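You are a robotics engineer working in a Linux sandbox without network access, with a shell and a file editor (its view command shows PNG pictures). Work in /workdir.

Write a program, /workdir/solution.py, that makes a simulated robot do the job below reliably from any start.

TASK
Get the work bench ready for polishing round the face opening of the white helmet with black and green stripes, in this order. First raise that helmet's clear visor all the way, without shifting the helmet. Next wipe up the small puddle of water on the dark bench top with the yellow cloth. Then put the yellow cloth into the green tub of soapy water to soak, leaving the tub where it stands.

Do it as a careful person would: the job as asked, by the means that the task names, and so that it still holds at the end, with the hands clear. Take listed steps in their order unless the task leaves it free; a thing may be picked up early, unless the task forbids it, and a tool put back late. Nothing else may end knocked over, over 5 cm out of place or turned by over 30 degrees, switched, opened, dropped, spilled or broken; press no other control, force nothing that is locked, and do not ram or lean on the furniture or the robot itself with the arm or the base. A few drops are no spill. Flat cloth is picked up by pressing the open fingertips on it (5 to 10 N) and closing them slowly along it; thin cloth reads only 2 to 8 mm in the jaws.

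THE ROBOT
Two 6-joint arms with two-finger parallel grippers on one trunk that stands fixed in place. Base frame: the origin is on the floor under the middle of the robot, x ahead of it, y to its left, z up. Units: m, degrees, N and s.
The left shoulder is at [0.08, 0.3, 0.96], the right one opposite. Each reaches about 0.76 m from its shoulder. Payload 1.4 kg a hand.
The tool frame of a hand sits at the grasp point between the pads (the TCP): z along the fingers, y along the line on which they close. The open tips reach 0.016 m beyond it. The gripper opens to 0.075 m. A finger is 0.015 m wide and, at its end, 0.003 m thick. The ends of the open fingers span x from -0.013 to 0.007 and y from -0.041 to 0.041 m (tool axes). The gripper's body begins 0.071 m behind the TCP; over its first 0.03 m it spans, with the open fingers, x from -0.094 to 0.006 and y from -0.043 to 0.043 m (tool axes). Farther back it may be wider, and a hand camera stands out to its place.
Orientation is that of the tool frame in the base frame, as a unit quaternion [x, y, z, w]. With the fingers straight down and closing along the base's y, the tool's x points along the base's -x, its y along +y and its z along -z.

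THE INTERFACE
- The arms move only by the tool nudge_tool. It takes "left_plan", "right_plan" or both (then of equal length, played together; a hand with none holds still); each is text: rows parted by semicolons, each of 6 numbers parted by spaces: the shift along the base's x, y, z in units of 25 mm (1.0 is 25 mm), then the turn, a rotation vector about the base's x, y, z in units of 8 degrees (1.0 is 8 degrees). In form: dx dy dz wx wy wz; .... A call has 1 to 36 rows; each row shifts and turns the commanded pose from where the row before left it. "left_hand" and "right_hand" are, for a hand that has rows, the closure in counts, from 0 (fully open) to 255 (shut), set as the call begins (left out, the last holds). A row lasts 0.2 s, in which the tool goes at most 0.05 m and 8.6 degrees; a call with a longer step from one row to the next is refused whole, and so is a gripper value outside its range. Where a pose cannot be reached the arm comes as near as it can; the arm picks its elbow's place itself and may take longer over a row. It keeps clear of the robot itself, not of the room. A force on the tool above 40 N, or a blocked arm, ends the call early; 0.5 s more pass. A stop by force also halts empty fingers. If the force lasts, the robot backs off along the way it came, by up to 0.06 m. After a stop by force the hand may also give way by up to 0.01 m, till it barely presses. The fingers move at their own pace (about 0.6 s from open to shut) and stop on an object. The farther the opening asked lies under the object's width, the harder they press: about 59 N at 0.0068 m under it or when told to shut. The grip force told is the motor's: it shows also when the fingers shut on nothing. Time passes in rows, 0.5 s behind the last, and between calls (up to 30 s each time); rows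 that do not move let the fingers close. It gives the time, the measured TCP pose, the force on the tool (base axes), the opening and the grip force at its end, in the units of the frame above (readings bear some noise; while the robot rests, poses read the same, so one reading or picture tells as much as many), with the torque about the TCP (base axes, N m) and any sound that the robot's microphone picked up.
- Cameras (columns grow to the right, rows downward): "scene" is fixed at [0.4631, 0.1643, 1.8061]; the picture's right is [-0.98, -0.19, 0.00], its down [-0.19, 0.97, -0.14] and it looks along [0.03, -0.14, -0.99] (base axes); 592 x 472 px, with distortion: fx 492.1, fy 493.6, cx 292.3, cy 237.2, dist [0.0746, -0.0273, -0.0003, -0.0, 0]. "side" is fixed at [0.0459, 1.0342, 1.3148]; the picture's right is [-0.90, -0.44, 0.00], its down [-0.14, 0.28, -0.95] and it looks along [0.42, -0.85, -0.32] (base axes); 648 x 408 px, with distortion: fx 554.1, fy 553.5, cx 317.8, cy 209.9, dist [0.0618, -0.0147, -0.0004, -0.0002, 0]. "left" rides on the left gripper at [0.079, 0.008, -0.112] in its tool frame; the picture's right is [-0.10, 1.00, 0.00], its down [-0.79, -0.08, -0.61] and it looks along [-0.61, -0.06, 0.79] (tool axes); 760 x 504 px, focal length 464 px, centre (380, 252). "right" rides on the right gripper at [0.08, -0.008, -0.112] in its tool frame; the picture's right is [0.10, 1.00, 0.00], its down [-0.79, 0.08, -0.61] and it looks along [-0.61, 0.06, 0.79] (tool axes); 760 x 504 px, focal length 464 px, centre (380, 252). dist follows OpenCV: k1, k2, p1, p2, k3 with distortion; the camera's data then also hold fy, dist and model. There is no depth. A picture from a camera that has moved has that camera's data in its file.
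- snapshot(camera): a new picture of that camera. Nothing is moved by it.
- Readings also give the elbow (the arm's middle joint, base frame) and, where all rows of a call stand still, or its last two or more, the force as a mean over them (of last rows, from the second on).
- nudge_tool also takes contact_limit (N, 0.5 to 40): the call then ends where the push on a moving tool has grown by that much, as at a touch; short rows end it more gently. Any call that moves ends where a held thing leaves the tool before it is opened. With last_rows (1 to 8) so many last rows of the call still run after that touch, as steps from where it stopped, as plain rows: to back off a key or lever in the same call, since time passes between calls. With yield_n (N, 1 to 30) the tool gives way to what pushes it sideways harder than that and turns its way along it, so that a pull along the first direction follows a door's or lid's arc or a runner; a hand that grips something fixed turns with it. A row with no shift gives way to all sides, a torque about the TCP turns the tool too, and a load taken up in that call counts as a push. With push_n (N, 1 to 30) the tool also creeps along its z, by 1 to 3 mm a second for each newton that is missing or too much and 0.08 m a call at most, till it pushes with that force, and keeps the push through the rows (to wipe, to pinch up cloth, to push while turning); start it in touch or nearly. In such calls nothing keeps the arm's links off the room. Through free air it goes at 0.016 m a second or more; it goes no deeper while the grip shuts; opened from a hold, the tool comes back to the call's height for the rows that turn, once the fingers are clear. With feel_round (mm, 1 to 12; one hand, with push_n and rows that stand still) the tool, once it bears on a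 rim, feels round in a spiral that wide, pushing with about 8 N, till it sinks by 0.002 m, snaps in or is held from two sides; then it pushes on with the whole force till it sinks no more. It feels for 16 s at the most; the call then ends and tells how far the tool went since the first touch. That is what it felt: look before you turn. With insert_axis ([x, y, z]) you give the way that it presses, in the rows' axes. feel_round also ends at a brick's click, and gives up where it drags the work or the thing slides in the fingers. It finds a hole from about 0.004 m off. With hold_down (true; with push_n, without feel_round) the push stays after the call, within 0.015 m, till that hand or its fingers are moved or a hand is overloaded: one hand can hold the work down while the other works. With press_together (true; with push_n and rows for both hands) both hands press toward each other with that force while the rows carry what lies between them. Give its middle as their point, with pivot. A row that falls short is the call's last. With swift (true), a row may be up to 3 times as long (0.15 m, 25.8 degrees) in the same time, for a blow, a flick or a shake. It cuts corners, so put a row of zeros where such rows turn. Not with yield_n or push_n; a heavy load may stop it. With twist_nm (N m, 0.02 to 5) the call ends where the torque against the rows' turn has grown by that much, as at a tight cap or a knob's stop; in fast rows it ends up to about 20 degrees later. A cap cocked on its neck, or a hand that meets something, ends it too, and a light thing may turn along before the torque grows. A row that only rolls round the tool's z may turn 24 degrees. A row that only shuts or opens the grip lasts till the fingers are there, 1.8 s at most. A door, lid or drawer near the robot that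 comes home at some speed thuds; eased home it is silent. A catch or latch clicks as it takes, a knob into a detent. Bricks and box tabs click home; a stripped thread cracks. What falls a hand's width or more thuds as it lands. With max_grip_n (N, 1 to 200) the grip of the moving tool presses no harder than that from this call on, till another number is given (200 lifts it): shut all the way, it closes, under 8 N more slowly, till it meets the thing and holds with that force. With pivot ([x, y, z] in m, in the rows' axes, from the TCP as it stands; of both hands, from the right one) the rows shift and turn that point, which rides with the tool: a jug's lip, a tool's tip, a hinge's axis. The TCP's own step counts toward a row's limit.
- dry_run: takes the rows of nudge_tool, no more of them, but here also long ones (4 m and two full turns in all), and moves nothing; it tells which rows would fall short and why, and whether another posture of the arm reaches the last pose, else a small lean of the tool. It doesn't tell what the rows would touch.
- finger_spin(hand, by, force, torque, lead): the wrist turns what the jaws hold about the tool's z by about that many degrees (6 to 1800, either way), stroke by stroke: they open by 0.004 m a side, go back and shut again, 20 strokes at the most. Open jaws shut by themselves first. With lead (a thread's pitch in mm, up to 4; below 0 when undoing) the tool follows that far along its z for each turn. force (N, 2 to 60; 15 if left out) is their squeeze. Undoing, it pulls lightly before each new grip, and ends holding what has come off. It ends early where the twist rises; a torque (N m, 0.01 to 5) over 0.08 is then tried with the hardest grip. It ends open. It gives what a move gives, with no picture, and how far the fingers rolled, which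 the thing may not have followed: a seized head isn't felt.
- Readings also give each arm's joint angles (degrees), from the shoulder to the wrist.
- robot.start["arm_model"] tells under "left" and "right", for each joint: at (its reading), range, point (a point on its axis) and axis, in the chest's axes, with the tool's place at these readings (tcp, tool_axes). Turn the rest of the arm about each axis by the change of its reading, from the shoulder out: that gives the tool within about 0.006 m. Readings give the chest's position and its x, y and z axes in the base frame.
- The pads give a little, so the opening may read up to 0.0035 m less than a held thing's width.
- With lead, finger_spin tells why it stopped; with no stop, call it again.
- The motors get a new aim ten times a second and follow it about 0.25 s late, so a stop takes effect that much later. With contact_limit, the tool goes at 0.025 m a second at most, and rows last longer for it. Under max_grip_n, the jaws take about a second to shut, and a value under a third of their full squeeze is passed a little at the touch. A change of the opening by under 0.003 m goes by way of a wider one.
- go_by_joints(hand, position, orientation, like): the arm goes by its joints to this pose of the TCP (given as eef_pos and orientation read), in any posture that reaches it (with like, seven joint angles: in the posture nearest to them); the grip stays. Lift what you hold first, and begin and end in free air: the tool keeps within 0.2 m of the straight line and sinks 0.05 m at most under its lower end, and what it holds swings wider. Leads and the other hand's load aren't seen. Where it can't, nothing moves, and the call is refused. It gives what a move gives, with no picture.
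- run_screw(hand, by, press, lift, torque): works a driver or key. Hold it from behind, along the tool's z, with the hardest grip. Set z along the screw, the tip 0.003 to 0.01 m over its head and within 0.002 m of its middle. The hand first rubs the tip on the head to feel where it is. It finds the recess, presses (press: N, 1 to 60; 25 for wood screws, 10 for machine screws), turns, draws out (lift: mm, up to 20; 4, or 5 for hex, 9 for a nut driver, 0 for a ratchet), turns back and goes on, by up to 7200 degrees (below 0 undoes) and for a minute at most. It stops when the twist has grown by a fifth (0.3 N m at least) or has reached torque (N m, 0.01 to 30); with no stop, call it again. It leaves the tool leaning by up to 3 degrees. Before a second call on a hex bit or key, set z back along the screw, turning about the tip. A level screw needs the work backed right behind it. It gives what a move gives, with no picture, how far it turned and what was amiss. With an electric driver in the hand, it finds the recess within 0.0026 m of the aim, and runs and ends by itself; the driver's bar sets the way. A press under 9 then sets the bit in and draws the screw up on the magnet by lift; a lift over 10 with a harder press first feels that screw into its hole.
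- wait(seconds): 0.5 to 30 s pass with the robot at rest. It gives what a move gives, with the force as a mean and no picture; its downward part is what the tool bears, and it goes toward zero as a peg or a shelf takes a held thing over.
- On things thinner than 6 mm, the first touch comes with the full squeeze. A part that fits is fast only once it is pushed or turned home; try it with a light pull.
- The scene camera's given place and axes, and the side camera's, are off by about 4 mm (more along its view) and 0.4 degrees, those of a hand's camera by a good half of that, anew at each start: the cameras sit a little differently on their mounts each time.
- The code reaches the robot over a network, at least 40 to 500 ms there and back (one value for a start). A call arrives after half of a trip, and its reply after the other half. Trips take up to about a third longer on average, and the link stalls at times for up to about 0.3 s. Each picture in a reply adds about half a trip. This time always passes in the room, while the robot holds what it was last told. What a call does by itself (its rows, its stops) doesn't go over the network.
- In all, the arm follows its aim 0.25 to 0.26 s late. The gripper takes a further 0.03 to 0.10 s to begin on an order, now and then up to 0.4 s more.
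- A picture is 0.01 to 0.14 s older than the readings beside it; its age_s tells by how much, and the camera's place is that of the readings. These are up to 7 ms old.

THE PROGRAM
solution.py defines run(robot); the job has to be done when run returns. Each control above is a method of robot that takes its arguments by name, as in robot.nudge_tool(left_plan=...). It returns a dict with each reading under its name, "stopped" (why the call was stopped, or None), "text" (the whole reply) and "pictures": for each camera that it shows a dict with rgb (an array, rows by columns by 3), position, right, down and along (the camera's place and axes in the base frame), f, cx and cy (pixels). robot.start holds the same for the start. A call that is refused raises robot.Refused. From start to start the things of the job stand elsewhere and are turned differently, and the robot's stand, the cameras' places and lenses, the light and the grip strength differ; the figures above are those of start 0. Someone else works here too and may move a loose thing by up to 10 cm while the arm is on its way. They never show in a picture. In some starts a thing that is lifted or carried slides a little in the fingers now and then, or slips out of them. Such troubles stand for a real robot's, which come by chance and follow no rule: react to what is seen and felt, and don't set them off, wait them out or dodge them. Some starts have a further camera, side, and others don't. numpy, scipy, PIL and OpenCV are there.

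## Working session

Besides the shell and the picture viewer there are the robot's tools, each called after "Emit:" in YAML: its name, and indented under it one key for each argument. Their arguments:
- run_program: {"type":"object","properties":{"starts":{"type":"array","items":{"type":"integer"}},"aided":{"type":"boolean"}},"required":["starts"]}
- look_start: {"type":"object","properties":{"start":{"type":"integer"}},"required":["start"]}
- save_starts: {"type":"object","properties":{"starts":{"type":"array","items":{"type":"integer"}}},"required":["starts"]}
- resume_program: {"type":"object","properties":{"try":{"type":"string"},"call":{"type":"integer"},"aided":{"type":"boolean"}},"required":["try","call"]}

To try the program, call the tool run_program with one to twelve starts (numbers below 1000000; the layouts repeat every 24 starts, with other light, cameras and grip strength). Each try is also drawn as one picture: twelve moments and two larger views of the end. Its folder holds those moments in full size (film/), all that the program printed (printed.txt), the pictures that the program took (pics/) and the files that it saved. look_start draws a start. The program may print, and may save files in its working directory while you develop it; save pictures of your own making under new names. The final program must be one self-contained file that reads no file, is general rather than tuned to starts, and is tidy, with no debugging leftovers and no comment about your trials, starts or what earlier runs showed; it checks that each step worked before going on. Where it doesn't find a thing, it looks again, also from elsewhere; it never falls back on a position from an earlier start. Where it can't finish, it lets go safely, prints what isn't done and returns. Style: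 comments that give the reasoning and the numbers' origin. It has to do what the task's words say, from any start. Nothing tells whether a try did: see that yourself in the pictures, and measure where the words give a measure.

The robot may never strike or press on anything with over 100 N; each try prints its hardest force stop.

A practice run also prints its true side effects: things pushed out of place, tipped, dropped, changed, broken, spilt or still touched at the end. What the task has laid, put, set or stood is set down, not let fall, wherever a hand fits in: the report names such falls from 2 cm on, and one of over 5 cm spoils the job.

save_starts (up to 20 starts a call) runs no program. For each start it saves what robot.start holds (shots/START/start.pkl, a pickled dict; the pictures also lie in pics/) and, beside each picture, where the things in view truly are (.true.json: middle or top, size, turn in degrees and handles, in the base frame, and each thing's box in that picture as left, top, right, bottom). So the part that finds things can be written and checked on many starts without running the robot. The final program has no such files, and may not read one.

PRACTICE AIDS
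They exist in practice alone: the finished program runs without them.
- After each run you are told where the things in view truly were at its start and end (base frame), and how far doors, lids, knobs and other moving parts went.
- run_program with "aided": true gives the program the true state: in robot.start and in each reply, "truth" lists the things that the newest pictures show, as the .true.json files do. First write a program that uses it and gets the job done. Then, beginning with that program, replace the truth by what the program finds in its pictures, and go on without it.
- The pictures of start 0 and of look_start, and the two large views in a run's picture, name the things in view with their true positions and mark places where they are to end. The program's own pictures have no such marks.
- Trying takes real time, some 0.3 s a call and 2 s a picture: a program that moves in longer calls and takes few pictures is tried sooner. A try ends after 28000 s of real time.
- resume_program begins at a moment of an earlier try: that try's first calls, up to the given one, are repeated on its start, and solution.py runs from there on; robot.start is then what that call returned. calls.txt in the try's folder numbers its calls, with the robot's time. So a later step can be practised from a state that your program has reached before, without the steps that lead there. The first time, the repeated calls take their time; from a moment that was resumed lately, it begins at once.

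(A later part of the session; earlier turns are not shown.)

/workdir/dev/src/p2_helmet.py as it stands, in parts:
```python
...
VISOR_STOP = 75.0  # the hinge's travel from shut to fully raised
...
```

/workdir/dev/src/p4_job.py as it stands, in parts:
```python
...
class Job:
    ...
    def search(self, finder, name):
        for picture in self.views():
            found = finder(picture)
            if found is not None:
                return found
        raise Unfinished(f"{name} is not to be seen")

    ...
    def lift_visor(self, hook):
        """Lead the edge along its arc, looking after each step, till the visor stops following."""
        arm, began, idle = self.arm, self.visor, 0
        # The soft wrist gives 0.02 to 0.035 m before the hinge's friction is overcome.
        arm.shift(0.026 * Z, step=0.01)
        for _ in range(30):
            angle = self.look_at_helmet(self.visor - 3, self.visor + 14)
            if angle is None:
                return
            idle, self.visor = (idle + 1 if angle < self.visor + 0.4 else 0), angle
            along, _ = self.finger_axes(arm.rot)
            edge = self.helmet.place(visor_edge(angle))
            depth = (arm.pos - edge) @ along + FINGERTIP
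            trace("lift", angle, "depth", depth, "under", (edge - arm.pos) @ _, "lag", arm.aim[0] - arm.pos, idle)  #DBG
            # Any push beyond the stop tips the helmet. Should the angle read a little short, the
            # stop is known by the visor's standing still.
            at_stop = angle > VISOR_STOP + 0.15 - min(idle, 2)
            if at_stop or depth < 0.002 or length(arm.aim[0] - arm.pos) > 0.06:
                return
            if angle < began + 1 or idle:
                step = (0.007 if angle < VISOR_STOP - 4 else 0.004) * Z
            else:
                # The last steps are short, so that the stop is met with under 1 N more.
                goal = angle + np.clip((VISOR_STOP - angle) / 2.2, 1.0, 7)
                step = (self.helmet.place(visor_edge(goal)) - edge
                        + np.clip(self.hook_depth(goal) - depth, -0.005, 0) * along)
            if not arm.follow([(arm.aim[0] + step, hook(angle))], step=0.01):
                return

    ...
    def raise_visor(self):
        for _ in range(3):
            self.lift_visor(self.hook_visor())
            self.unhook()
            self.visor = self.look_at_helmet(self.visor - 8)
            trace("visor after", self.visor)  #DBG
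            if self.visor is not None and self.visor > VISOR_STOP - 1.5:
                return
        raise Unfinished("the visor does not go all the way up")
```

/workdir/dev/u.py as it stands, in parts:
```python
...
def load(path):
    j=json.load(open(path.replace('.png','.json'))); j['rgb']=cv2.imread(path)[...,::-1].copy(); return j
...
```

```bash
cd /workdir/dev; cat src/p2_helmet.py; cat build.py; cat src/dbg.py; cat sm.py
```

```text
# ---------------------------------------------------------------------------------- the helmet
# Helmet frame: origin in the middle of the visor's hinge line, x out of the face opening, z up.
# The shape, the paint and the visor's edge were measured on pictures of this model of helmet.

HINGE_HEIGHT = 0.126  # over the bench
SHELL_AXES, SHELL_CENTRE = np.array([0.139, 0.126, 0.135]), np.array([0.004, 0, 0.007])
VISOR_STOP = 75.0  # the hinge's travel from shut to fully raised

# The paint as seen from the hinge, 3 degrees to a sign: rows from behind the crown (111 degrees
# up) to the face opening (3), columns from the helmet's right (-81) to its left (81).
PAINT = """
@PAINT@"""
# Lightness and greenness of each sign, with the shell's white as 1.
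INKS = {"#": (0.13, 0.01), "X": (0.29, 0.02), "+": (0.5, 0.03), "-": (0.74, 0.02), ".": (0.99, 0.04),
        "G": (0.54, 0.53), "g": (0.76, 0.33), "D": (0.39, 0.27)}


class Shell:
    """Points of the painted shell with their normals and colours; every `stride`-th sign."""

    def __init__(self, stride):
        inks = np.array([[INKS[sign] for sign in row] for row in PAINT.split()])
        self.inks = ndimage.gaussian_filter(inks, (0.8 * (stride - 1), 0.8 * (stride - 1), 0))
        self.blur = 0.0025 if stride == 1 else 0.007  # the pictures are blurred to match
        up, across = np.radians(grid(np.arange(111, 2, -3 * stride), np.arange(-81, 82, 3 * stride))).T
        ways = np.c_[np.cos(across) * np.cos(up), np.sin(across), np.cos(across) * np.sin(up)]
        on = ways / length(ways / SHELL_AXES)[:, None]
        self.points, self.normals = on + SHELL_CENTRE, on / SHELL_AXES ** 2 / length(on / SHELL_AXES ** 2)[:, None]
        self.colours, self.area = self.inks[::stride, ::stride].reshape(-1, 2), np.cos(across)

    def toward(self, ways):
        """The colours in the given directions from the hinge, and where the paint is known."""
        up, across = np.degrees(np.arctan2(ways[..., 2], ways[..., 0])), np.degrees(np.arcsin(ways[..., 1]))
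        return sample(self.inks, np.stack([across + 81, 111 - up], -1) / 3), (up < 112) & (np.abs(across) < 82)


FINE_SHELL, COARSE_SHELL = Shell(1), Shell(2)


def visor_edge(angle, around=0.0):
    """Points of the visor's lower edge in the helmet frame, `around` degrees from its middle."""
    a = np.radians(around)
    drop = 0.0329 + 0.0192 * np.sin(a) ** 2 - 0.0283 * np.sin(a) ** 4
    edge = np.stack([0.2039 * np.cos(a) ** 0.712, 0.1217 * np.sin(a), -drop], -1)  # at 20 degrees
    return edge @ about(Y, 20 - angle).T


class Helmet:
    """A pose of the upright helmet: `state` is the hinge's place, the yaw and a skew.

    The hand is truly turned some degrees from where it is read. The skew is that turn about the
    TCP; with it, a fit in the hand's picture places the helmet rightly against the fingertips.
    """

    def __init__(self, state, match=0.0, seen=0):
        self.state, self.match, self.seen = np.array(state, float), match, seen
        self.hinge, self.yaw = self.state[:3], self.state[3]
        self.skew = Rotation.from_rotvec(self.state[4:], degrees=True).as_matrix()

    def place(self, points):
        return self.hinge + points @ about(Z, self.yaw).T

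    def as_seen(self, picture, points):
        """Where the picture's camera, as it is read, must take helmet points to be."""
        points = self.place(points)
        return points if picture.tcp is None else picture.tcp + (points - picture.tcp) @ self.skew.T


def paint_channels(picture, near, blur):
    """Lightness and greenness, without the small highlights, blurred by `blur` m at `near`."""
    red, green, blue = picture.rgb.transpose(2, 0, 1)
    channels = np.dstack([picture.grey, 1.5 * np.maximum(green - (red + blue) / 2, 0)])
    if picture.tcp is not None:
        channels = cv2.medianBlur(channels, 5)
    front = near + 0.11 * (picture.origin - near) / length(picture.origin - near)
    return cv2.GaussianBlur(channels, (0, 0), blur * picture.scale(front))


def correlation(seen, visible, painted, known):
    """Correlate each row of seen colours with each row of painted ones, under the weights of both.
    Also gives the sums of the weights."""
    total = visible @ known.T + 1e-6
    cross = seen_square = painted_square = 0
    for a, b in zip(np.moveaxis(seen, -1, 0), np.moveaxis(painted, -1, 0)):
        sum_a, sum_b = (visible * a) @ known.T, visible @ (known * b).T
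        cross = cross + (visible * a) @ (known * b).T - sum_a * sum_b / total
        seen_square = seen_square + (visible * a * a) @ known.T - sum_a ** 2 / total
        painted_square = painted_square + visible @ (known * b * b).T - sum_b ** 2 / total
    return cross / np.sqrt(np.maximum(seen_square * painted_square, 1e-3)), total


def fit_helmet(picture, guess, spread):
    """Slide the painted shell over the picture till it fits (Gauss-Newton, coarse then fine).
    `spread` tells how far each part of the state may be from the guess."""
    state, spread = guess.state.copy(), np.array(spread)
    deltas = np.diag([0.0005] * 3 + [0.15] * 4)
    for shell, rounds in ((COARSE_SHELL, 5), (FINE_SHELL, 6)):
        channels = paint_channels(picture, state[:3], shell.blur)
        for _ in range(rounds):
            helmet = Helmet(state)
            points = helmet.as_seen(picture, shell.points)
            normals = helmet.as_seen(picture, shell.points + shell.normals) - points
            facing = ((picture.origin - points) * normals).sum(1) / length(picture.origin - points)
            use = (facing > 0.35) & picture.shows(picture.project(points))
            if use.sum() < 20:
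                return Helmet(state)
            colours, weights = shell.colours[use], (facing * shell.area)[use]

            def look(trial):
                return sample(channels, picture.project(Helmet(trial).as_seen(picture, shell.points[use])))

            # The light: a gain that varies with the normal, and some haze on the lightness.
            seen, lit = look(state), np.c_[shell.normals[use], np.ones(use.sum())]
            terms = np.r_[np.c_[lit * colours[:, :1], lit[:, 3]], np.c_[lit * colours[:, 1:], 0 * lit[:, 3]]]
            weighted = terms.T * np.r_[weights, weights]
            light = np.linalg.solve(weighted @ terms + np.diag([0.5, 0.5, 0.5, 1e-6, 0.5]), weighted @ seen.T.ravel())
            gain = np.maximum(lit @ light[:4], 30)[:, None]
            error = (seen - [light[4], 0]) / gain - colours
            # Neighbouring points err alike, so each counts as if it were 0.15 off; those that
            # are further off (reflections, things in front) count less.
            robust = np.repeat(weights / (1 + (error ** 2).sum(1) / 0.15 ** 2), 2) / 0.15 ** 2
            jac = np.stack([((look(state + d) - look(state - d)) / gain).ravel() / (2 * d.sum()) for d in deltas], 1)
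            state = state - np.linalg.solve((jac.T * robust) @ jac + np.diag(spread ** -2.0),
                                            (jac.T * robust) @ error.ravel() + (state - guess.state) / spread ** 2)
    match, _ = correlation(seen, weights, colours, np.ones(len(weights)))
    return Helmet(state, match, use.sum())


def is_match(helmet):
    return helmet.match > 0.86 and helmet.seen > 120


def find_helmet(picture, near=None):
    """Search the picture for the helmet: all over the bench, or within 0.14 m of a known pose."""
    by_hand = picture.tcp is not None
    if near is None:
        middle, reach, yaws = np.array([0.4, 0, BENCH + HINGE_HEIGHT]), 1.0, np.arange(0, 360, 8)
    else:
        middle, reach, yaws = near.hinge, 0.14, near.yaw + np.arange(-40, 41, 8)
    steps = np.arange(-reach, reach + 0.001, 0.014)
    # A hand's skew of 6 degrees shifts the helmet's seeming height by up to 0.04 m.
    hinges = middle + grid(steps, steps, np.arange(-0.042, 0.043, 0.014) if by_hand else [0.0])
    hinges = hinges[length(hinges - picture.origin) > 0.2]
    if near is None:
        middle = picture.origin + picture.axes[:, 2] * (0.5 if by_hand else 1.0)
    channels = paint_channels(picture, middle, COARSE_SHELL.blur)

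    # Only places with green paint in view are worth trying at every yaw.
    red, green, blue = cv2.blur(picture.rgb, (3, 3)).transpose(2, 0, 1)
    striped = (green > 1.3 * red + 5) & (green > 1.2 * blue + 5) & (picture.free > 0)
    if striped.sum() < 30:
        return None
    distance = ndimage.distance_transform_edt(~striped)
    uv = picture.project(hinges + 0.04 * Z)
    inside = np.clip(uv, 0, np.array(distance.shape[::-1]) - 1)
    hinges = hinges[(sample(distance, inside) + length(uv - inside)) * length(hinges - picture.origin)
                    < 0.17 * picture.lens[0, 0]]
    if not len(hinges):
        return None

    # Taken as a ball, the shell is sampled once at each place and then compared at all yaws:
    # 600 directions, spread evenly over its upper half by the golden angle.
    rise, turn = np.linspace(0.03, 1, 600), np.arange(600) * np.pi * (3 - 5 ** 0.5)
    ways = np.c_[np.sqrt(1 - rise ** 2) * np.cos(turn), np.sqrt(1 - rise ** 2) * np.sin(turn), rise]
    painted, known = COARSE_SHELL.toward(np.array([ways @ about(Z, yaw) for yaw in yaws]))
    scores = []
    for part in np.array_split(hinges + SHELL_CENTRE * Z, len(hinges) // 1000 + 1):
        rays, uv = picture.origin - part, picture.project(part[:, None] + SHELL_AXES[2] * ways)
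        visible = picture.shows(uv) & (rays @ ways.T - SHELL_AXES[2] > 0.3 * length(rays)[:, None])
        index = np.clip(uv + 0.5, 0, np.array(distance.shape[::-1]) - 1).astype(int)
        match, count = correlation(channels[index[..., 1], index[..., 0]], 1.0 * visible, painted, 1.0 * known)
        scores.append(match - 1.5 / np.sqrt(count + 1))  # a small patch matches by chance more easily
    tries = np.c_[np.vstack(scores).ravel(), np.repeat(hinges, len(yaws), 0), np.tile(yaws, len(hinges))]
    fits = []
    spread = [0.03, 0.03, 0.025, 15, 5, 5, 3] if by_hand else [0.03, 0.03, 0.003, 15, 1, 1, 1]
    while len(tries) and len(fits) < 5:
        best = tries[tries[:, 0].argmax(), 1:]
        fits.append(fit_helmet(picture, Helmet(np.r_[best, 0, 0, 0]), spread))
        if fits[-1].match > 0.9 and fits[-1].seen > 300:
            break
        tries = tries[(length(tries[:, 1:4] - best[:3]) > 0.03) | (np.abs(wrap(tries[:, 4] - best[3])) > 20)]
    trace("find_helmet", [(round(f.match, 3), f.seen) for f in fits])  #DBG
    return max(filter(is_match, fits), key=lambda fit: fit.match, default=None)


def measure_visor(picture, helmet, low, high):
    """The visor's angle between `low` and `high`, or None if its edge does not show.

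    The clear visor shows only by its edge, a line 2 to 4 pixels wide. The paint and the outlines
    of other things are steps or soft, which opening and closing the picture leaves as they are.
    """
    root, kernel = cv2.GaussianBlur(np.sqrt(picture.grey + 10), (0, 0), 0.6), np.ones((5, 5), np.uint8)
    lines = cv2.morphologyEx(root, cv2.MORPH_CLOSE, kernel) - cv2.morphologyEx(root, cv2.MORPH_OPEN, kernel)
    lines = cv2.GaussianBlur(np.minimum(lines, 0.8), (0, 0), 1.5)
    angles, scores = np.arange(low, high, 0.1), []
    for angle in angles:
        uv = picture.project(helmet.as_seen(picture, visor_edge(angle, np.arange(-50, 50, 0.5))))
        uv = uv[picture.shows(uv)]
        scores.append(sample(lines, uv).mean() if len(uv) > 15 else 0)
    trace("  visor", angles[np.argmax(scores)], max(scores), np.median(scores), max([s for a, s in zip(angles, scores) if abs(a - angles[np.argmax(scores)]) > 2.5], default=0.))  #DBG
    return angles[np.argmax(scores)] if max(scores) > np.min(scores) + 0.15 else None


import sys,re
final='final' in sys.argv; extra=[a for a in sys.argv[1:] if a!='final']
import glob
parts=sorted(glob.glob('/workdir/dev/src/p[0-9]_*.py'))
s=''.join(open(p).read() for p in parts).replace('@PAINT@',open('/workdir/dev/src/paint.txt').read())
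if final: s=''.join(l for l in s.splitlines(True) if '#DBG' not in l)
else: s+='\n'+open('/workdir/dev/src/dbg.py').read()
for e in extra: s+='\n'+open(e).read()
open('/workdir/solution.py','w').write(s.rstrip('\n')+'\n')
import pickle as _pk  #DBG
np.set_printoptions(suppress=True, linewidth=160)  #DBG
def trace(tag, *a, **k):  #DBG
    if tag == "move":  #DBG
        s, o = a; print("   ", s.side[0], "t", s.reading["clock"], s.pos.round(3), "err", ((s.pos - s.aim[0]) * 1000).round(), turn_between(s.aim[1], s.rot).round(1), "gap", s.gap, s.reading["stopped"] or "", {k: v for k, v in o.items()} or "", [l[:150] for l in s.reading["text"].split("\n") if not l.startswith(("left", "right", "chest", "clock"))] or "", file=open("moves.txt", "a"))  #DBG
    else:  #DBG
        t = " ".join([tag] + [str(np.round(x, 4)) if isinstance(x, (float, np.ndarray, np.floating)) else str(x) for x in a]); print(t, file=open("moves.txt", "a")); print(t, file=open("log.txt", "a"))  #DBG
import sys,re,glob
for d in sorted(sum((glob.glob('/workdir/runs/%s_*'%a) for a in sys.argv[1:]),[]),key=lambda d:(d[:18],int(d.split('start')[1]))):
    L=open(d+'/log.txt').read().split('\n'); g=lambda k:[l[len(k):].split() for l in L if l.startswith(k)]
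    rocks=g('rock '); 
    print(d.split('/')[-1],'lifts',len(g('lift ')),'visor',[a[0] for a in g('visor after')],'hover',len(g('cloth ['))  ,'rock',len(rocks),rocks and rocks[-1][1][:4],'pinch',[a[0] for a in g('pinched')],'water',[a[-1] if len(a)>5 else '-' for a in g('water ')],'tub',[a[0][:4] for a in g('tub ')],'stray',g('stray'))
```

```bash
cd /workdir/dev; cat src/p3_bench.py; ls /workdir/runs; ls /workdir/runs/015*; wc -c src/paint.txt; head -3 src/paint.txt
```

```text
# ---------------------------------------------------------------------------------- on the bench

# Middle and half size of the beam that carries both arms, sized from the scene pictures.
BEAM = np.array([0.043, 0, 0.833]), np.array([0.123, 0.425, 0.035])


def box_distance(points, middle, half, radius=0.0):
    """Signed distance to a box with rounded corners, in any number of dimensions."""
    outside = np.abs(points - middle) - half + radius
    return length(np.maximum(outside, 0)) + np.minimum(outside.max(-1), 0) - radius


class Tub:
    """The tub, by the middle line of its rim; `yaw` is the way of its long side."""
    HALF, CORNER, RIM = np.array([0.101, 0.064]), 0.04, BENCH + 0.128

    def __init__(self, middle, yaw):
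        self.middle, self.yaw = np.array([*middle[:2], self.RIM]), yaw

    def outside(self, points):
        """Level distance from the rim; negative over the opening."""
        return box_distance(((points - self.middle) @ about(Z, self.yaw))[..., :2], 0, self.HALF, self.CORNER)

    def distance(self, points):
        """Distance from the wall, which with rim, handles and taper is 0.014 m thick."""
        level, above = np.abs(self.outside(points)) - 0.007, points[..., 2] - self.RIM
        return np.where(above > 0, np.hypot(np.maximum(level, 0), above), np.maximum(level, above))

    def rim(self):
        turn = np.radians(np.arange(0, 360, 5))
        points = self.middle + 0.08 * np.c_[np.cos(turn), np.sin(turn), 0 * turn]
        for _ in range(8):  # slide each point along its radius onto the rim
            points = points - 0.8 * self.outside(points)[:, None] * np.c_[np.cos(turn), np.sin(turn), 0 * turn]
        return points


def yellow_parts(picture):
    red, green, blue = cv2.blur(picture.rgb, (3, 3)).transpose(2, 0, 1)
    return (np.minimum(red, green) > 1.8 * blue + 15) & (green > 0.7 * red) & (green < 1.1 * red)


def find_tub(picture, near=None):
    """The tub, known by its rim: a thin cream line of known shape and height round pale green.
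    It is sought all over the bench, or within 0.14 m of a known pose."""
    pixel, margin, by_hand = 0.0025, 48, picture.tcp is not None
    middle, half = (np.array([0.45, 0.1]), 0.55) if near is None else (near.middle, 0.14)
    rims = {yaw: np.round(Tub([0, 0], yaw).rim()[:, :2] / pixel).astype(int) + margin for yaw in range(0, 180, 3)}
    best = (0.0, None)
    # The hand's camera may be 0.02 m higher or lower than it is read, which changes the rim's size.
    for height in Tub.RIM - 0.003 + (np.arange(-0.02, 0.021, 0.01) if by_hand else np.zeros(1)):
        view, valid, places = picture.from_above(at_height(middle, height), half + margin * pixel, pixel)
        red, green, blue = view.transpose(2, 0, 1)
        grey = view.mean(2) + 10
        tint = (np.minimum(red, green) - blue) / grey  # 0.1 to 0.2 on the tub, 0 on grey, 1 on yellow
        valid &= tint < 0.45
        pale = (tint > 0.04) & (green > 0.93 * red) & valid
        ridge = 1 - cv2.morphologyEx(grey, cv2.MORPH_OPEN, np.ones((7, 7), np.uint8)) / grey
        line = cv2.GaussianBlur((pale * np.clip(ridge / 0.15, 0, 1)).astype(np.float32), (0, 0), 0.8)
        layers, size = np.array([line, valid], np.float32), len(line) - 2 * margin
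        for yaw, rim in rims.items():
            hits, shown = sum(layers[:, row:row + size, column:column + size] for row, column in rim) / len(rim)
            scores = hits / (0.35 + 0.65 * shown)  # what is out of view counts against it, but less
            top = np.unravel_index(scores.argmax(), scores.shape)
            if scores[top] > best[0]:
                best = (scores[top], Tub(places[margin:, margin:][top], yaw))
    trace("tub", best[0], best[1] and best[1].middle, best[1] and best[1].yaw)  #DBG
    return best[1] if best[0] > 0.35 else None


def find_cloth(picture, near=None):
    """Points all over the yellow cloth, 3 mm apart, or None.

    Being matt, it is a pure yellow (green 0.89, blue 0.05 of its red); the glossy yellow of
    helmets and packets holds three to five times as much blue. From close by the cloth is often
    overexposed and paler, so within 0.13 m of a known place any yellow will do.
    """
    labels, _ = ndimage.label(ndimage.binary_closing(yellow_parts(picture), iterations=2))
    height, found = BENCH + 0.008, []
    for label in 1 + np.flatnonzero(np.bincount(labels.ravel())[1:] > 100):
        part = labels == label
        red, green, blue = np.median(picture.rgb[part], 0)
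        uv = np.argwhere(part)[:, ::-1]
        if not np.all((picture.onto(uv[::20], height) - picture.origin) @ picture.axes[:, 2] > 0):
            continue  # above the horizon
        _, valid, places = picture.from_above(picture.onto(uv.mean(0), height)[0], 0.15, 0.003)
        points = places[sample(part, picture.project(places).round()) & valid]
        odd = np.hypot((green / red - 0.89) / 0.06, max(blue / red - 0.05, 0) / 0.09)
        trace("yellow", len(points) * 9e-6, odd, places[50, 50])  #DBG
        # Crumpled or partly hidden it still covers 0.002 m2; spread out it is 0.015 m2.
        if 0.002 < len(points) * 0.003 ** 2 < 0.03:
            if odd < 1 or near is not None and length(points.mean(0) - near) < 0.13:
                found.append(points)
    return max(found, key=len, default=None)


def outline_patch(lightness, plain, centre, size):
    """Follow 36 rays from `centre` to the steepest fall in lightness, near `size` pixels out.
    Returns these points, the fall at each, and the greatest change elsewhere on each ray."""
    turn, reach = np.radians(np.arange(0, 360, 10)), np.arange(0, 2.8 * size + 12)
    rays = centre + np.c_[np.cos(turn), np.sin(turn)][:, None] * reach[:, None]
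    values, good = sample(lightness, rays), sample(plain, rays.round())
    falls = values[:, :-4] - values[:, 4:]  # an edge is 4 pixels wide
    usable = falls * (good[:, :-4] & good[:, 4:] & (np.abs(reach[2:-2] - 1.1 * size) < 0.8 * size))
    each, edge = np.arange(len(turn)), usable.argmax(1)
    beyond = np.arange(falls.shape[1]) - edge[:, None]
    clutter = np.abs(falls) * ((np.abs(beyond) > 5) & (beyond < size + 8))
    return rays[each, edge + 2], usable[each, edge], clutter.max(1)


def find_water(picture, middle, half, radii):
    """The largest patch of water within `half` of `middle`, as (place, radius), or None.

    Water is a fifth to a third lighter than the dark bench. The bench's own mottling is as strong
    but soft, so water is told by a sharp step all the way round, with no steps in it or near it.
    """
    pixel = max(0.0005, 0.7 / picture.scale(middle))
    view, valid, places = picture.from_above(at_height(middle, BENCH), half + 2 * max(radii), pixel)
    grey = np.log(np.maximum(view.mean(2), 0) + 8)
    lightness = cv2.GaussianBlur(grey, (0, 0), 0.9)
    plain = valid & (np.ptp(cv2.blur(view, (5, 5)), axis=2) < 0.2 * view.mean(2) + 6)
    usable = plain & (length((places - middle)[..., :2]) < half) & (box_distance(places + 0.08 * Z, *BEAM) > 0.02)
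    found = []
    for size in np.array(radii) / pixel:
        capped = np.minimum(grey, cv2.GaussianBlur(grey, (0, 0), size) + 0.5)  # glints must not count
        blobs = cv2.GaussianBlur(capped, (0, 0), 0.45 * size) - cv2.GaussianBlur(capped, (0, 0), 0.9 * size)
        peaks = (blobs == ndimage.maximum_filter(blobs, int(size) | 1)) & (blobs > 0.01) & usable
        for row, column in np.argwhere(peaks):
            centre, radius = np.array([column, row]), size
            for _ in range(3):
                border, steps, clutter = outline_patch(lightness, plain, centre, radius)
                centre = border.mean(0)
                radius = length(border - centre).mean()
            # In the logarithm, water steps by 0.15 to 0.4 and the bench round it by under 0.1.
            step, clutter = np.percentile(steps, 20), np.percentile(clutter, 75)
            trace("  water?", step / (clutter + 0.01), sample(places, centre[None])[0], radius * pixel, step, np.median(steps), clutter) if step > 0.05 and step > 0.8 * clutter and clutter < 0.16 and radius > 0.6 * size else 0  #DBG
            if step > max(0.07, 1.2 * clutter) and np.median(steps) < 0.55 and clutter < 0.14 and radius > 0.6 * size:
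                found.append((radius * step / (clutter + 0.01), sample(places, centre[None])[0], radius * pixel))
    return max(found, key=lambda patch: patch[0])[1:] if found else None


003_start0
004_start0
005_start0
006_start0
006_start8
007_start0
008_start1
008_start12
008_start13
008_start3
009_start1
009_start12
009_start3
010_start12
010_start18
011_start0
011_start1
011_start10
012_start2
012_start3
012_start5
012_start6
012_start7
012_start8
013_start6
014_start6
015_start13
015_start14
015_start18
015_start3
015_start6
015_start8
/workdir/runs/015_start13:
calls.txt
film
film.png
log.txt
moves.txt
pics
printed.txt
solution.py

/workdir/runs/015_start14:
calls.txt
film
film.png
log.txt
moves.txt
pics
printed.txt
solution.py

/workdir/runs/015_start18:
calls.txt
film
film.png
log.txt
moves.txt
pics
printed.txt
solution.py

/workdir/runs/015_start3:
calls.txt
film
film.png
log.txt
moves.txt
pics
printed.txt
solution.py

/workdir/runs/015_start6:
calls.txt
film
film.png
log.txt
moves.txt
pics
printed.txt
solution.py

/workdir/runs/015_start8:
calls.txt
film
film.png
log.txt
moves.txt
pics
printed.txt
solution.py
2072 src/paint.txt
#D+X#################XD-.-+++---gX##################XD#
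#D+X#############XXXX+-..-+XX-.-g-XX################XD#
#DD#############XXX+-.g+X+++++XXg.-+XX##############XD#
```

```bash
cd /workdir/runs; for d in 015_start8 015_start3 015_start13; do echo == $d; grep -E "^lift|^picture left|^visor after" $d/log.txt | awk '/^picture/{p=$0; next} {match(p,/white.,[^)]*\)/); print $0, " TRUE:", substr(p,RSTART,RLENGTH)}' | cut -c1-190 | tail -14; done
```

```text
== 015_start8
lift 19.7 depth 0.0394 under 0.0137 lag [0.0039 0.0001 0.0151] 2  TRUE: white', 19.9)
lift 19.7 depth 0.0378 under 0.0131 lag [ 0.0052 -0.0007  0.0209] 3  TRUE: white', 19.9)
lift 19.9 depth 0.0362 under 0.0128 lag [ 0.0067 -0.001   0.0263] 4  TRUE: white', 20.2)
lift 21.0 depth 0.0361 under 0.0132 lag [ 0.0076 -0.0011  0.0297] 0  TRUE: white', 21.3)
lift 28.0 depth 0.0348 under 0.0132 lag [ 0.0071 -0.0013  0.0307] 0  TRUE: white', 28.1)
lift 36.2 depth 0.0344 under 0.0134 lag [ 0.0052 -0.001   0.0271] 0  TRUE: white', 36.4)
lift 43.0 depth 0.0305 under 0.0132 lag [0.0048 0.     0.0271] 0  TRUE: white', 43.4)
lift 47.0 depth 0.0292 under 0.0137 lag [ 0.0088 -0.0003  0.0374] 0  TRUE: white', 47.2)
lift 55.9 depth 0.0284 under 0.0153 lag [0.0058 0.0015 0.0328] 0  TRUE: white', 56.0)
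lift 64.2 depth 0.0249 under 0.0162 lag [0.0052 0.0022 0.0306] 0  TRUE: white', 63.9)
lift 73.4 depth 0.0148 under 0.0117 lag [0.0036 0.0023 0.0129] 0  TRUE: white', 72.8)
lift 73.8 depth 0.0145 under 0.0122 lag [0.0053 0.0026 0.0148] 1  TRUE: white', 73.2)
lift 74.0 depth 0.0141 under 0.0118 lag [0.005  0.0023 0.0176] 2  TRUE: white', 73.4)
visor after 74.9  TRUE: white', 73.5)
== 015_start3
lift 19.5 depth 0.0401 under 0.0179 lag [0.0052 0.0019 0.0179] 2  TRUE: white', 19.8)
lift 19.6 depth 0.0384 under 0.0171 lag [0.0067 0.0015 0.0231] 3  TRUE: white', 19.9)
lift 19.8 depth 0.0371 under 0.0167 lag [0.0082 0.0014 0.0285] 4  TRUE: white', 20.1)
lift 20.5 depth 0.0363 under 0.0166 lag [0.0092 0.0007 0.0328] 0  TRUE: white', 20.8)
lift 21.6 depth 0.036 under 0.0169 lag [0.0101 0.0006 0.036 ] 0  TRUE: white', 21.9)
lift 29.4 depth 0.0354 under 0.0168 lag [0.0094 0.0004 0.0341] 0  TRUE: white', 29.5)
lift 37.9 depth 0.0327 under 0.0174 lag [0.0071 0.0009 0.0295] 0  TRUE: white', 38.1)
lift 42.3 depth 0.0309 under 0.0165 lag [0.0089 0.0009 0.0376] 0  TRUE: white', 42.6)
lift 50.9 depth 0.0309 under 0.0182 lag [0.0066 0.0018 0.0343] 0  TRUE: white', 51.0)
lift 57.9 depth 0.028 under 0.0188 lag [0.0053 0.0025 0.0351] 0  TRUE: white', 57.8)
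lift 68.7 depth 0.0173 under 0.0159 lag [0.0051 0.0027 0.0207] 0  TRUE: white', 68.2)
lift 71.5 depth 0.0167 under 0.0154 lag [0.0058 0.0031 0.0202] 0  TRUE: white', 71.0)
lift 75.2 depth 0.0114 under 0.0143 lag [0.005  0.003  0.0137] 0  TRUE: white', 74.4)
visor after 76.0  TRUE: white', 74.5)
== 015_start13
lift 19.8 depth 0.0382 under 0.0112 lag [0.0036 0.0021 0.0133] 2  TRUE: white', 19.9)
lift 20.3 depth 0.0359 under 0.0109 lag [0.005  0.0032 0.0169] 0  TRUE: white', 20.3)
lift 21.2 depth 0.0343 under 0.0104 lag [0.0058 0.0043 0.0198] 0  TRUE: white', 21.3)
lift 27.2 depth 0.0336 under 0.0107 lag [0.0063 0.0045 0.024 ] 0  TRUE: white', 27.1)
lift 34.0 depth 0.0328 under 0.0111 lag [0.0067 0.0038 0.0249] 0  TRUE: white', 34.0)
lift 40.8 depth 0.0312 under 0.0117 lag [0.0061 0.005  0.0254] 0  TRUE: white', 41.0)
lift 48.4 depth 0.0294 under 0.012 lag [0.0061 0.0036 0.0238] 0  TRUE: white', 48.6)
lift 55.9 depth 0.0285 under 0.013 lag [0.0047 0.0035 0.0236] 0  TRUE: white', 55.9)
lift 63.7 depth 0.0279 under 0.0141 lag [0.0031 0.003  0.0229] 0  TRUE: white', 63.5)
lift 68.6 depth 0.0262 under 0.0138 lag [0.0028 0.0028 0.0234] 0  TRUE: white', 68.4)
lift 71.7 depth 0.0239 under 0.0143 lag [0.0034 0.0031 0.0226] 0  TRUE: white', 71.4)
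lift 74.4 depth 0.0219 under 0.0124 lag [0.0027 0.0026 0.0173] 0  TRUE: white', 74.2)
lift 75.4 depth 0.0202 under 0.0113 lag [0.0032 0.0038 0.0161] 0  TRUE: white', 75.0)
visor after 75.9  TRUE: white', 75.0)
```

```bash
cd /workdir/runs; cat 015_start8/printed.txt; grep -m3 "^picture left" 015_start8/log.txt
```

```text
All done.
picture left [0.3251 0.1526 0.8684] [('white', 19.8), ('yello', [0.463, 0.193, 0.753]), ('green', [0.388, -0.17, 0.814])]
picture left [0.5078 0.0937 0.9611] [('white', 19.8), ('yello', [0.463, 0.193, 0.753]), ('green', [0.388, -0.17, 0.814])]
picture left [0.5985 0.0805 0.8211] [('white', 19.8), ('yello', [0.463, 0.193, 0.753]), ('green', [0.388, -0.17, 0.814])]
```

```bash
cd /workdir/runs; for d in 009_* 010_* 011_* 012_* 015_*; do [ -f $d/log.txt ] || { echo no log $d; continue; }; echo -n "$d: "; grep -E "^lift|^picture left|^visor after" $d/log.txt | awk '/^picture/{p=$0; next} {match(p,/white.,[^)]*\)/); t=substr(p,RSTART+8,RLENGTH-9); if($1=="lift") printf "%s/%s(%s) ", $2, t, $(NF-1); else printf "| %s/%s\n", $3, t}' | rev | cut -c1-125 | rev; done
```

```text
009_start1: 009_start12: 009_start3: 010_start12: 010_start18: 011_start0: 011_start1: 011_start10: 012_start2: 012_start3: 012_start5: 012_start6: 012_start7: 012_start8: 015_start13: 015_start14: 015_start18: 015_start3: 015_start6: 015_start8: bash: rev: command not found
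bash: rev: command not found
bash: rev: command not found
bash: rev: command not found
bash: rev: command not found
bash: rev: command not found
bash: rev: command not found
bash: rev: command not found
bash: rev: command not found
bash: rev: command not found
bash: rev: command not found
bash: rev: command not found
bash: rev: command not found
bash: rev: command not found
bash: rev: command not found
bash: rev: command not found
bash: rev: command not found
bash: rev: command not found
bash: rev: command not found
bash: rev: command not found
bash: rev: command not found
bash: rev: command not found
bash: rev: command not found
bash: rev: command not found
bash: rev: command not found
bash: rev: command not found
bash: rev: command not found
bash: rev: command not found
bash: rev: command not found
bash: rev: command not found
bash: rev: command not found
bash: rev: command not found
bash: rev: command not found
bash: rev: command not found
bash: rev: command not found
bash: rev: command not found
bash: rev: command not found
bash: rev: command not found
bash: rev: command not found
bash: rev: command not found
```

```bash
cd /workdir/dev; cat > vs.py <<'EOF'
import sys,re,glob
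for d in sorted(sum((glob.glob('/workdir/runs/%s_*'%a) for a in sys.argv[1:]),[]),key=lambda d:(d[:18],int(d.split('start')[1]))):
    try: L=open(d+'/log.txt').read().split('\n')
    except: continue
    t=None; out=[]
    for l in L:
        if l.startswith('picture left'):
            m=re.search(r"white', ([\d.]+)",l); t=m and m.group(1)
        elif l.startswith('lift '):
            lag=re.search(r'lag \[(.*)\]',l).group(1).split()
            out.append('%s/%s(%d)'%(l.split()[1],t,float(lag[2])*1000))
        elif l.startswith('visor after'): out.append('| %s/%s'%(l.split()[2],t))
    print(d.split('/')[-1],' '.join(out[-6:]))
EOF
python vs.py 009 010 011 012 015
```

```text
009_start1 66.8/None(19) 74.7/None(15) 75.4/None(16) 75.4/None(20) 75.4/None(24) | 75.6/None
009_start3 69.2/None(22) 74.7/None(19) 75.8/None(19) 75.8/None(21) 75.8/None(26) | 76.0/None
009_start12 20.4/None(10) 20.4/None(15) 20.5/None(20) 20.6/None(25) 20.9/None(29) | 21.0/None
010_start12 66.3/None(22) 72.7/None(13) 74.2/None(12) 75.6/None(12) 75.6/None(14) | 76.0/None
010_start18 69.4/None(19) 73.0/None(15) 74.8/None(14) 75.5/None(15) 75.5/None(17) | 75.7/None
011_start0 58.9/58.7(29) 69.9/69.5(12) 73.0/72.5(11) 74.3/73.8(9) 75.5/74.8(10) | 76.0/74.8
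011_start1 64.4/64.1(19) 69.7/69.3(18) 73.0/72.6(15) 74.0/73.6(14) 75.4/74.7(14) | 75.8/74.8
011_start10 56.1/56.1(31) 65.1/64.8(24) 73.8/73.3(7) 74.5/73.8(9) 75.7/75.0(8) | 76.4/75.0
012_start2 68.6/68.3(17) 71.2/70.8(18) 73.7/73.1(17) 74.8/74.0(16) 75.8/75.0(16) | 76.2/75.0
012_start3 58.2/58.1(34) 70.2/69.8(14) 71.8/71.3(16) 74.1/73.4(14) 75.5/74.6(13) | 76.2/74.6
012_start5 57.8/57.8(30) 69.6/69.5(10) 72.5/72.2(9) 74.2/73.8(8) 75.4/74.8(8) | 76.2/74.9
012_start6 68.3/68.0(17) 71.7/71.2(16) 72.9/72.5(16) 74.1/73.7(16) 75.2/74.7(15) | 76.0/74.9
012_start7 72.9/72.5(12) 73.2/72.7(15) 73.9/73.4(16) 75.1/74.5(16) 75.6/75.0(17) | 76.3/75.0
012_start8 56.6/56.5(32) 65.2/64.9(27) 74.1/73.4(11) 74.6/73.8(12) 75.7/75.0(11) | 76.6/75.0
015_start3 50.9/51.0(34) 57.9/57.8(35) 68.7/68.2(20) 71.5/71.0(20) 75.2/74.4(13) | 76.0/74.5
015_start6 67.9/67.6(17) 71.5/71.1(17) 73.1/72.7(16) 74.3/73.9(15) 75.5/75.0(15) | 76.1/75.0
015_start8 55.9/56.0(32) 64.2/63.9(30) 73.4/72.8(12) 73.8/73.2(14) 74.0/73.4(17) | 74.9/73.5
015_start13 63.7/63.5(22) 68.6/68.4(23) 71.7/71.4(22) 74.4/74.2(17) 75.4/75.0(16) | 75.9/75.0
015_start14 55.8/55.9(34) 65.6/65.3(25) 73.8/73.3(9) 75.0/74.4(9) 75.7/75.0(9) | 76.2/75.0
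015_start18 63.6/63.3(23) 68.4/68.1(23) 72.7/72.4(18) 73.8/73.4(18) 75.5/75.0(15) | 75.9/75.0
```

```bash
cd /workdir; ls shots; cd dev; python - <<'EOF'
import re
p='src/p4_job.py'; s=open(p).read()
old=s[s.index("            # Any push beyond the stop tips the helmet."):s.index("            if at_stop or depth")]
new='''            # Any push beyond the stop tips the helmet. Seen from below, the edge reads about half a
            # degree high; the longer the visor stands still under a growing load, the less that counts.
            at_stop = angle > VISOR_STOP + 0.4 - 0.1 * idle ** 2
'''
s=s.replace(old,new)
s=s.replace("self.visor > VISOR_STOP - 1.5:","self.visor > VISOR_STOP - 1:")
open(p,'w').write(s)
EOF
python build.py; python - <<'EOF'
import json,glob
for d in sorted(glob.glob('/workdir/shots/*'),key=lambda d:int(d.split('/')[-1])):
    f=glob.glob(d+'/pics/*scene*.true.json')+glob.glob(d+'/*scene*.true.json')
    t=json.load(open(f[0])); t=t if isinstance(t,list) else t.get('things',t)
    print(d.split('/')[-1], len(glob.glob(d+'/pics/*side*.png')), [(x['name'][:9],[round(v,2) for v in (x.get('centre') or x.get('top'))[:2]]) for x in t if x['name'] in ('white helmet','green tub','yellow polishing cloth') or 'puddle' in x['name']])
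EOF
```

```text
0
1
10
11
12
13
14
15
17
18
19
2
20
21
3
5
6
7
8
9
0 1 [('yellow po', [0.51, 0.29]), ('green tub', [0.47, -0.1])]
1 1 [('yellow po', [0.19, 0.54]), ('green tub', [0.3, 0.11]), ('white hel', [0.56, 0.72])]
2 1 [('yellow po', [0.51, 0.24]), ('green tub', [0.39, -0.14])]
3 1 [('yellow po', [0.51, 0.24]), ('green tub', [0.44, -0.08])]
5 1 [('yellow po', [0.51, 0.24]), ('green tub', [0.33, -0.11])]
6 1 [('yellow po', [0.19, 0.54]), ('green tub', [0.39, 0.08]), ('white hel', [0.56, 0.72])]
7 1 [('yellow po', [0.46, 0.24]), ('green tub', [0.36, -0.16])]
8 1 [('yellow po', [0.46, 0.19]), ('green tub', [0.39, -0.17])]
9 1 [('yellow po', [0.51, 0.29]), ('green tub', [0.46, -0.13])]
10 1 [('yellow po', [0.46, 0.24]), ('green tub', [0.42, -0.05])]
11 1 [('yellow po', [0.51, 0.29]), ('green tub', [0.42, -0.16])]
12 1 [('yellow po', [0.51, 0.19]), ('green tub', [0.47, -0.18])]
13 1 [('yellow po', [0.26, 0.54]), ('green tub', [0.44, 0.05])]
14 1 [('yellow po', [0.51, 0.29]), ('green tub', [0.48, -0.09])]
15 1 [('yellow po', [0.51, 0.24]), ('green tub', [0.38, -0.11])]
17 1 [('yellow po', [0.51, 0.29]), ('green tub', [0.41, -0.13])]
18 1 [('yellow po', [0.23, 0.57]), ('green tub', [0.45, 0.25]), ('white hel', [0.6, 0.75])]
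19 1 [('yellow po', [0.51, 0.24]), ('green tub', [0.32, -0.14])]
20 1 [('yellow po', [0.51, 0.19]), ('green tub', [0.34, -0.12])]
21 1 [('yellow po', [0.51, 0.19]), ('green tub', [0.42, -0.13])]
```

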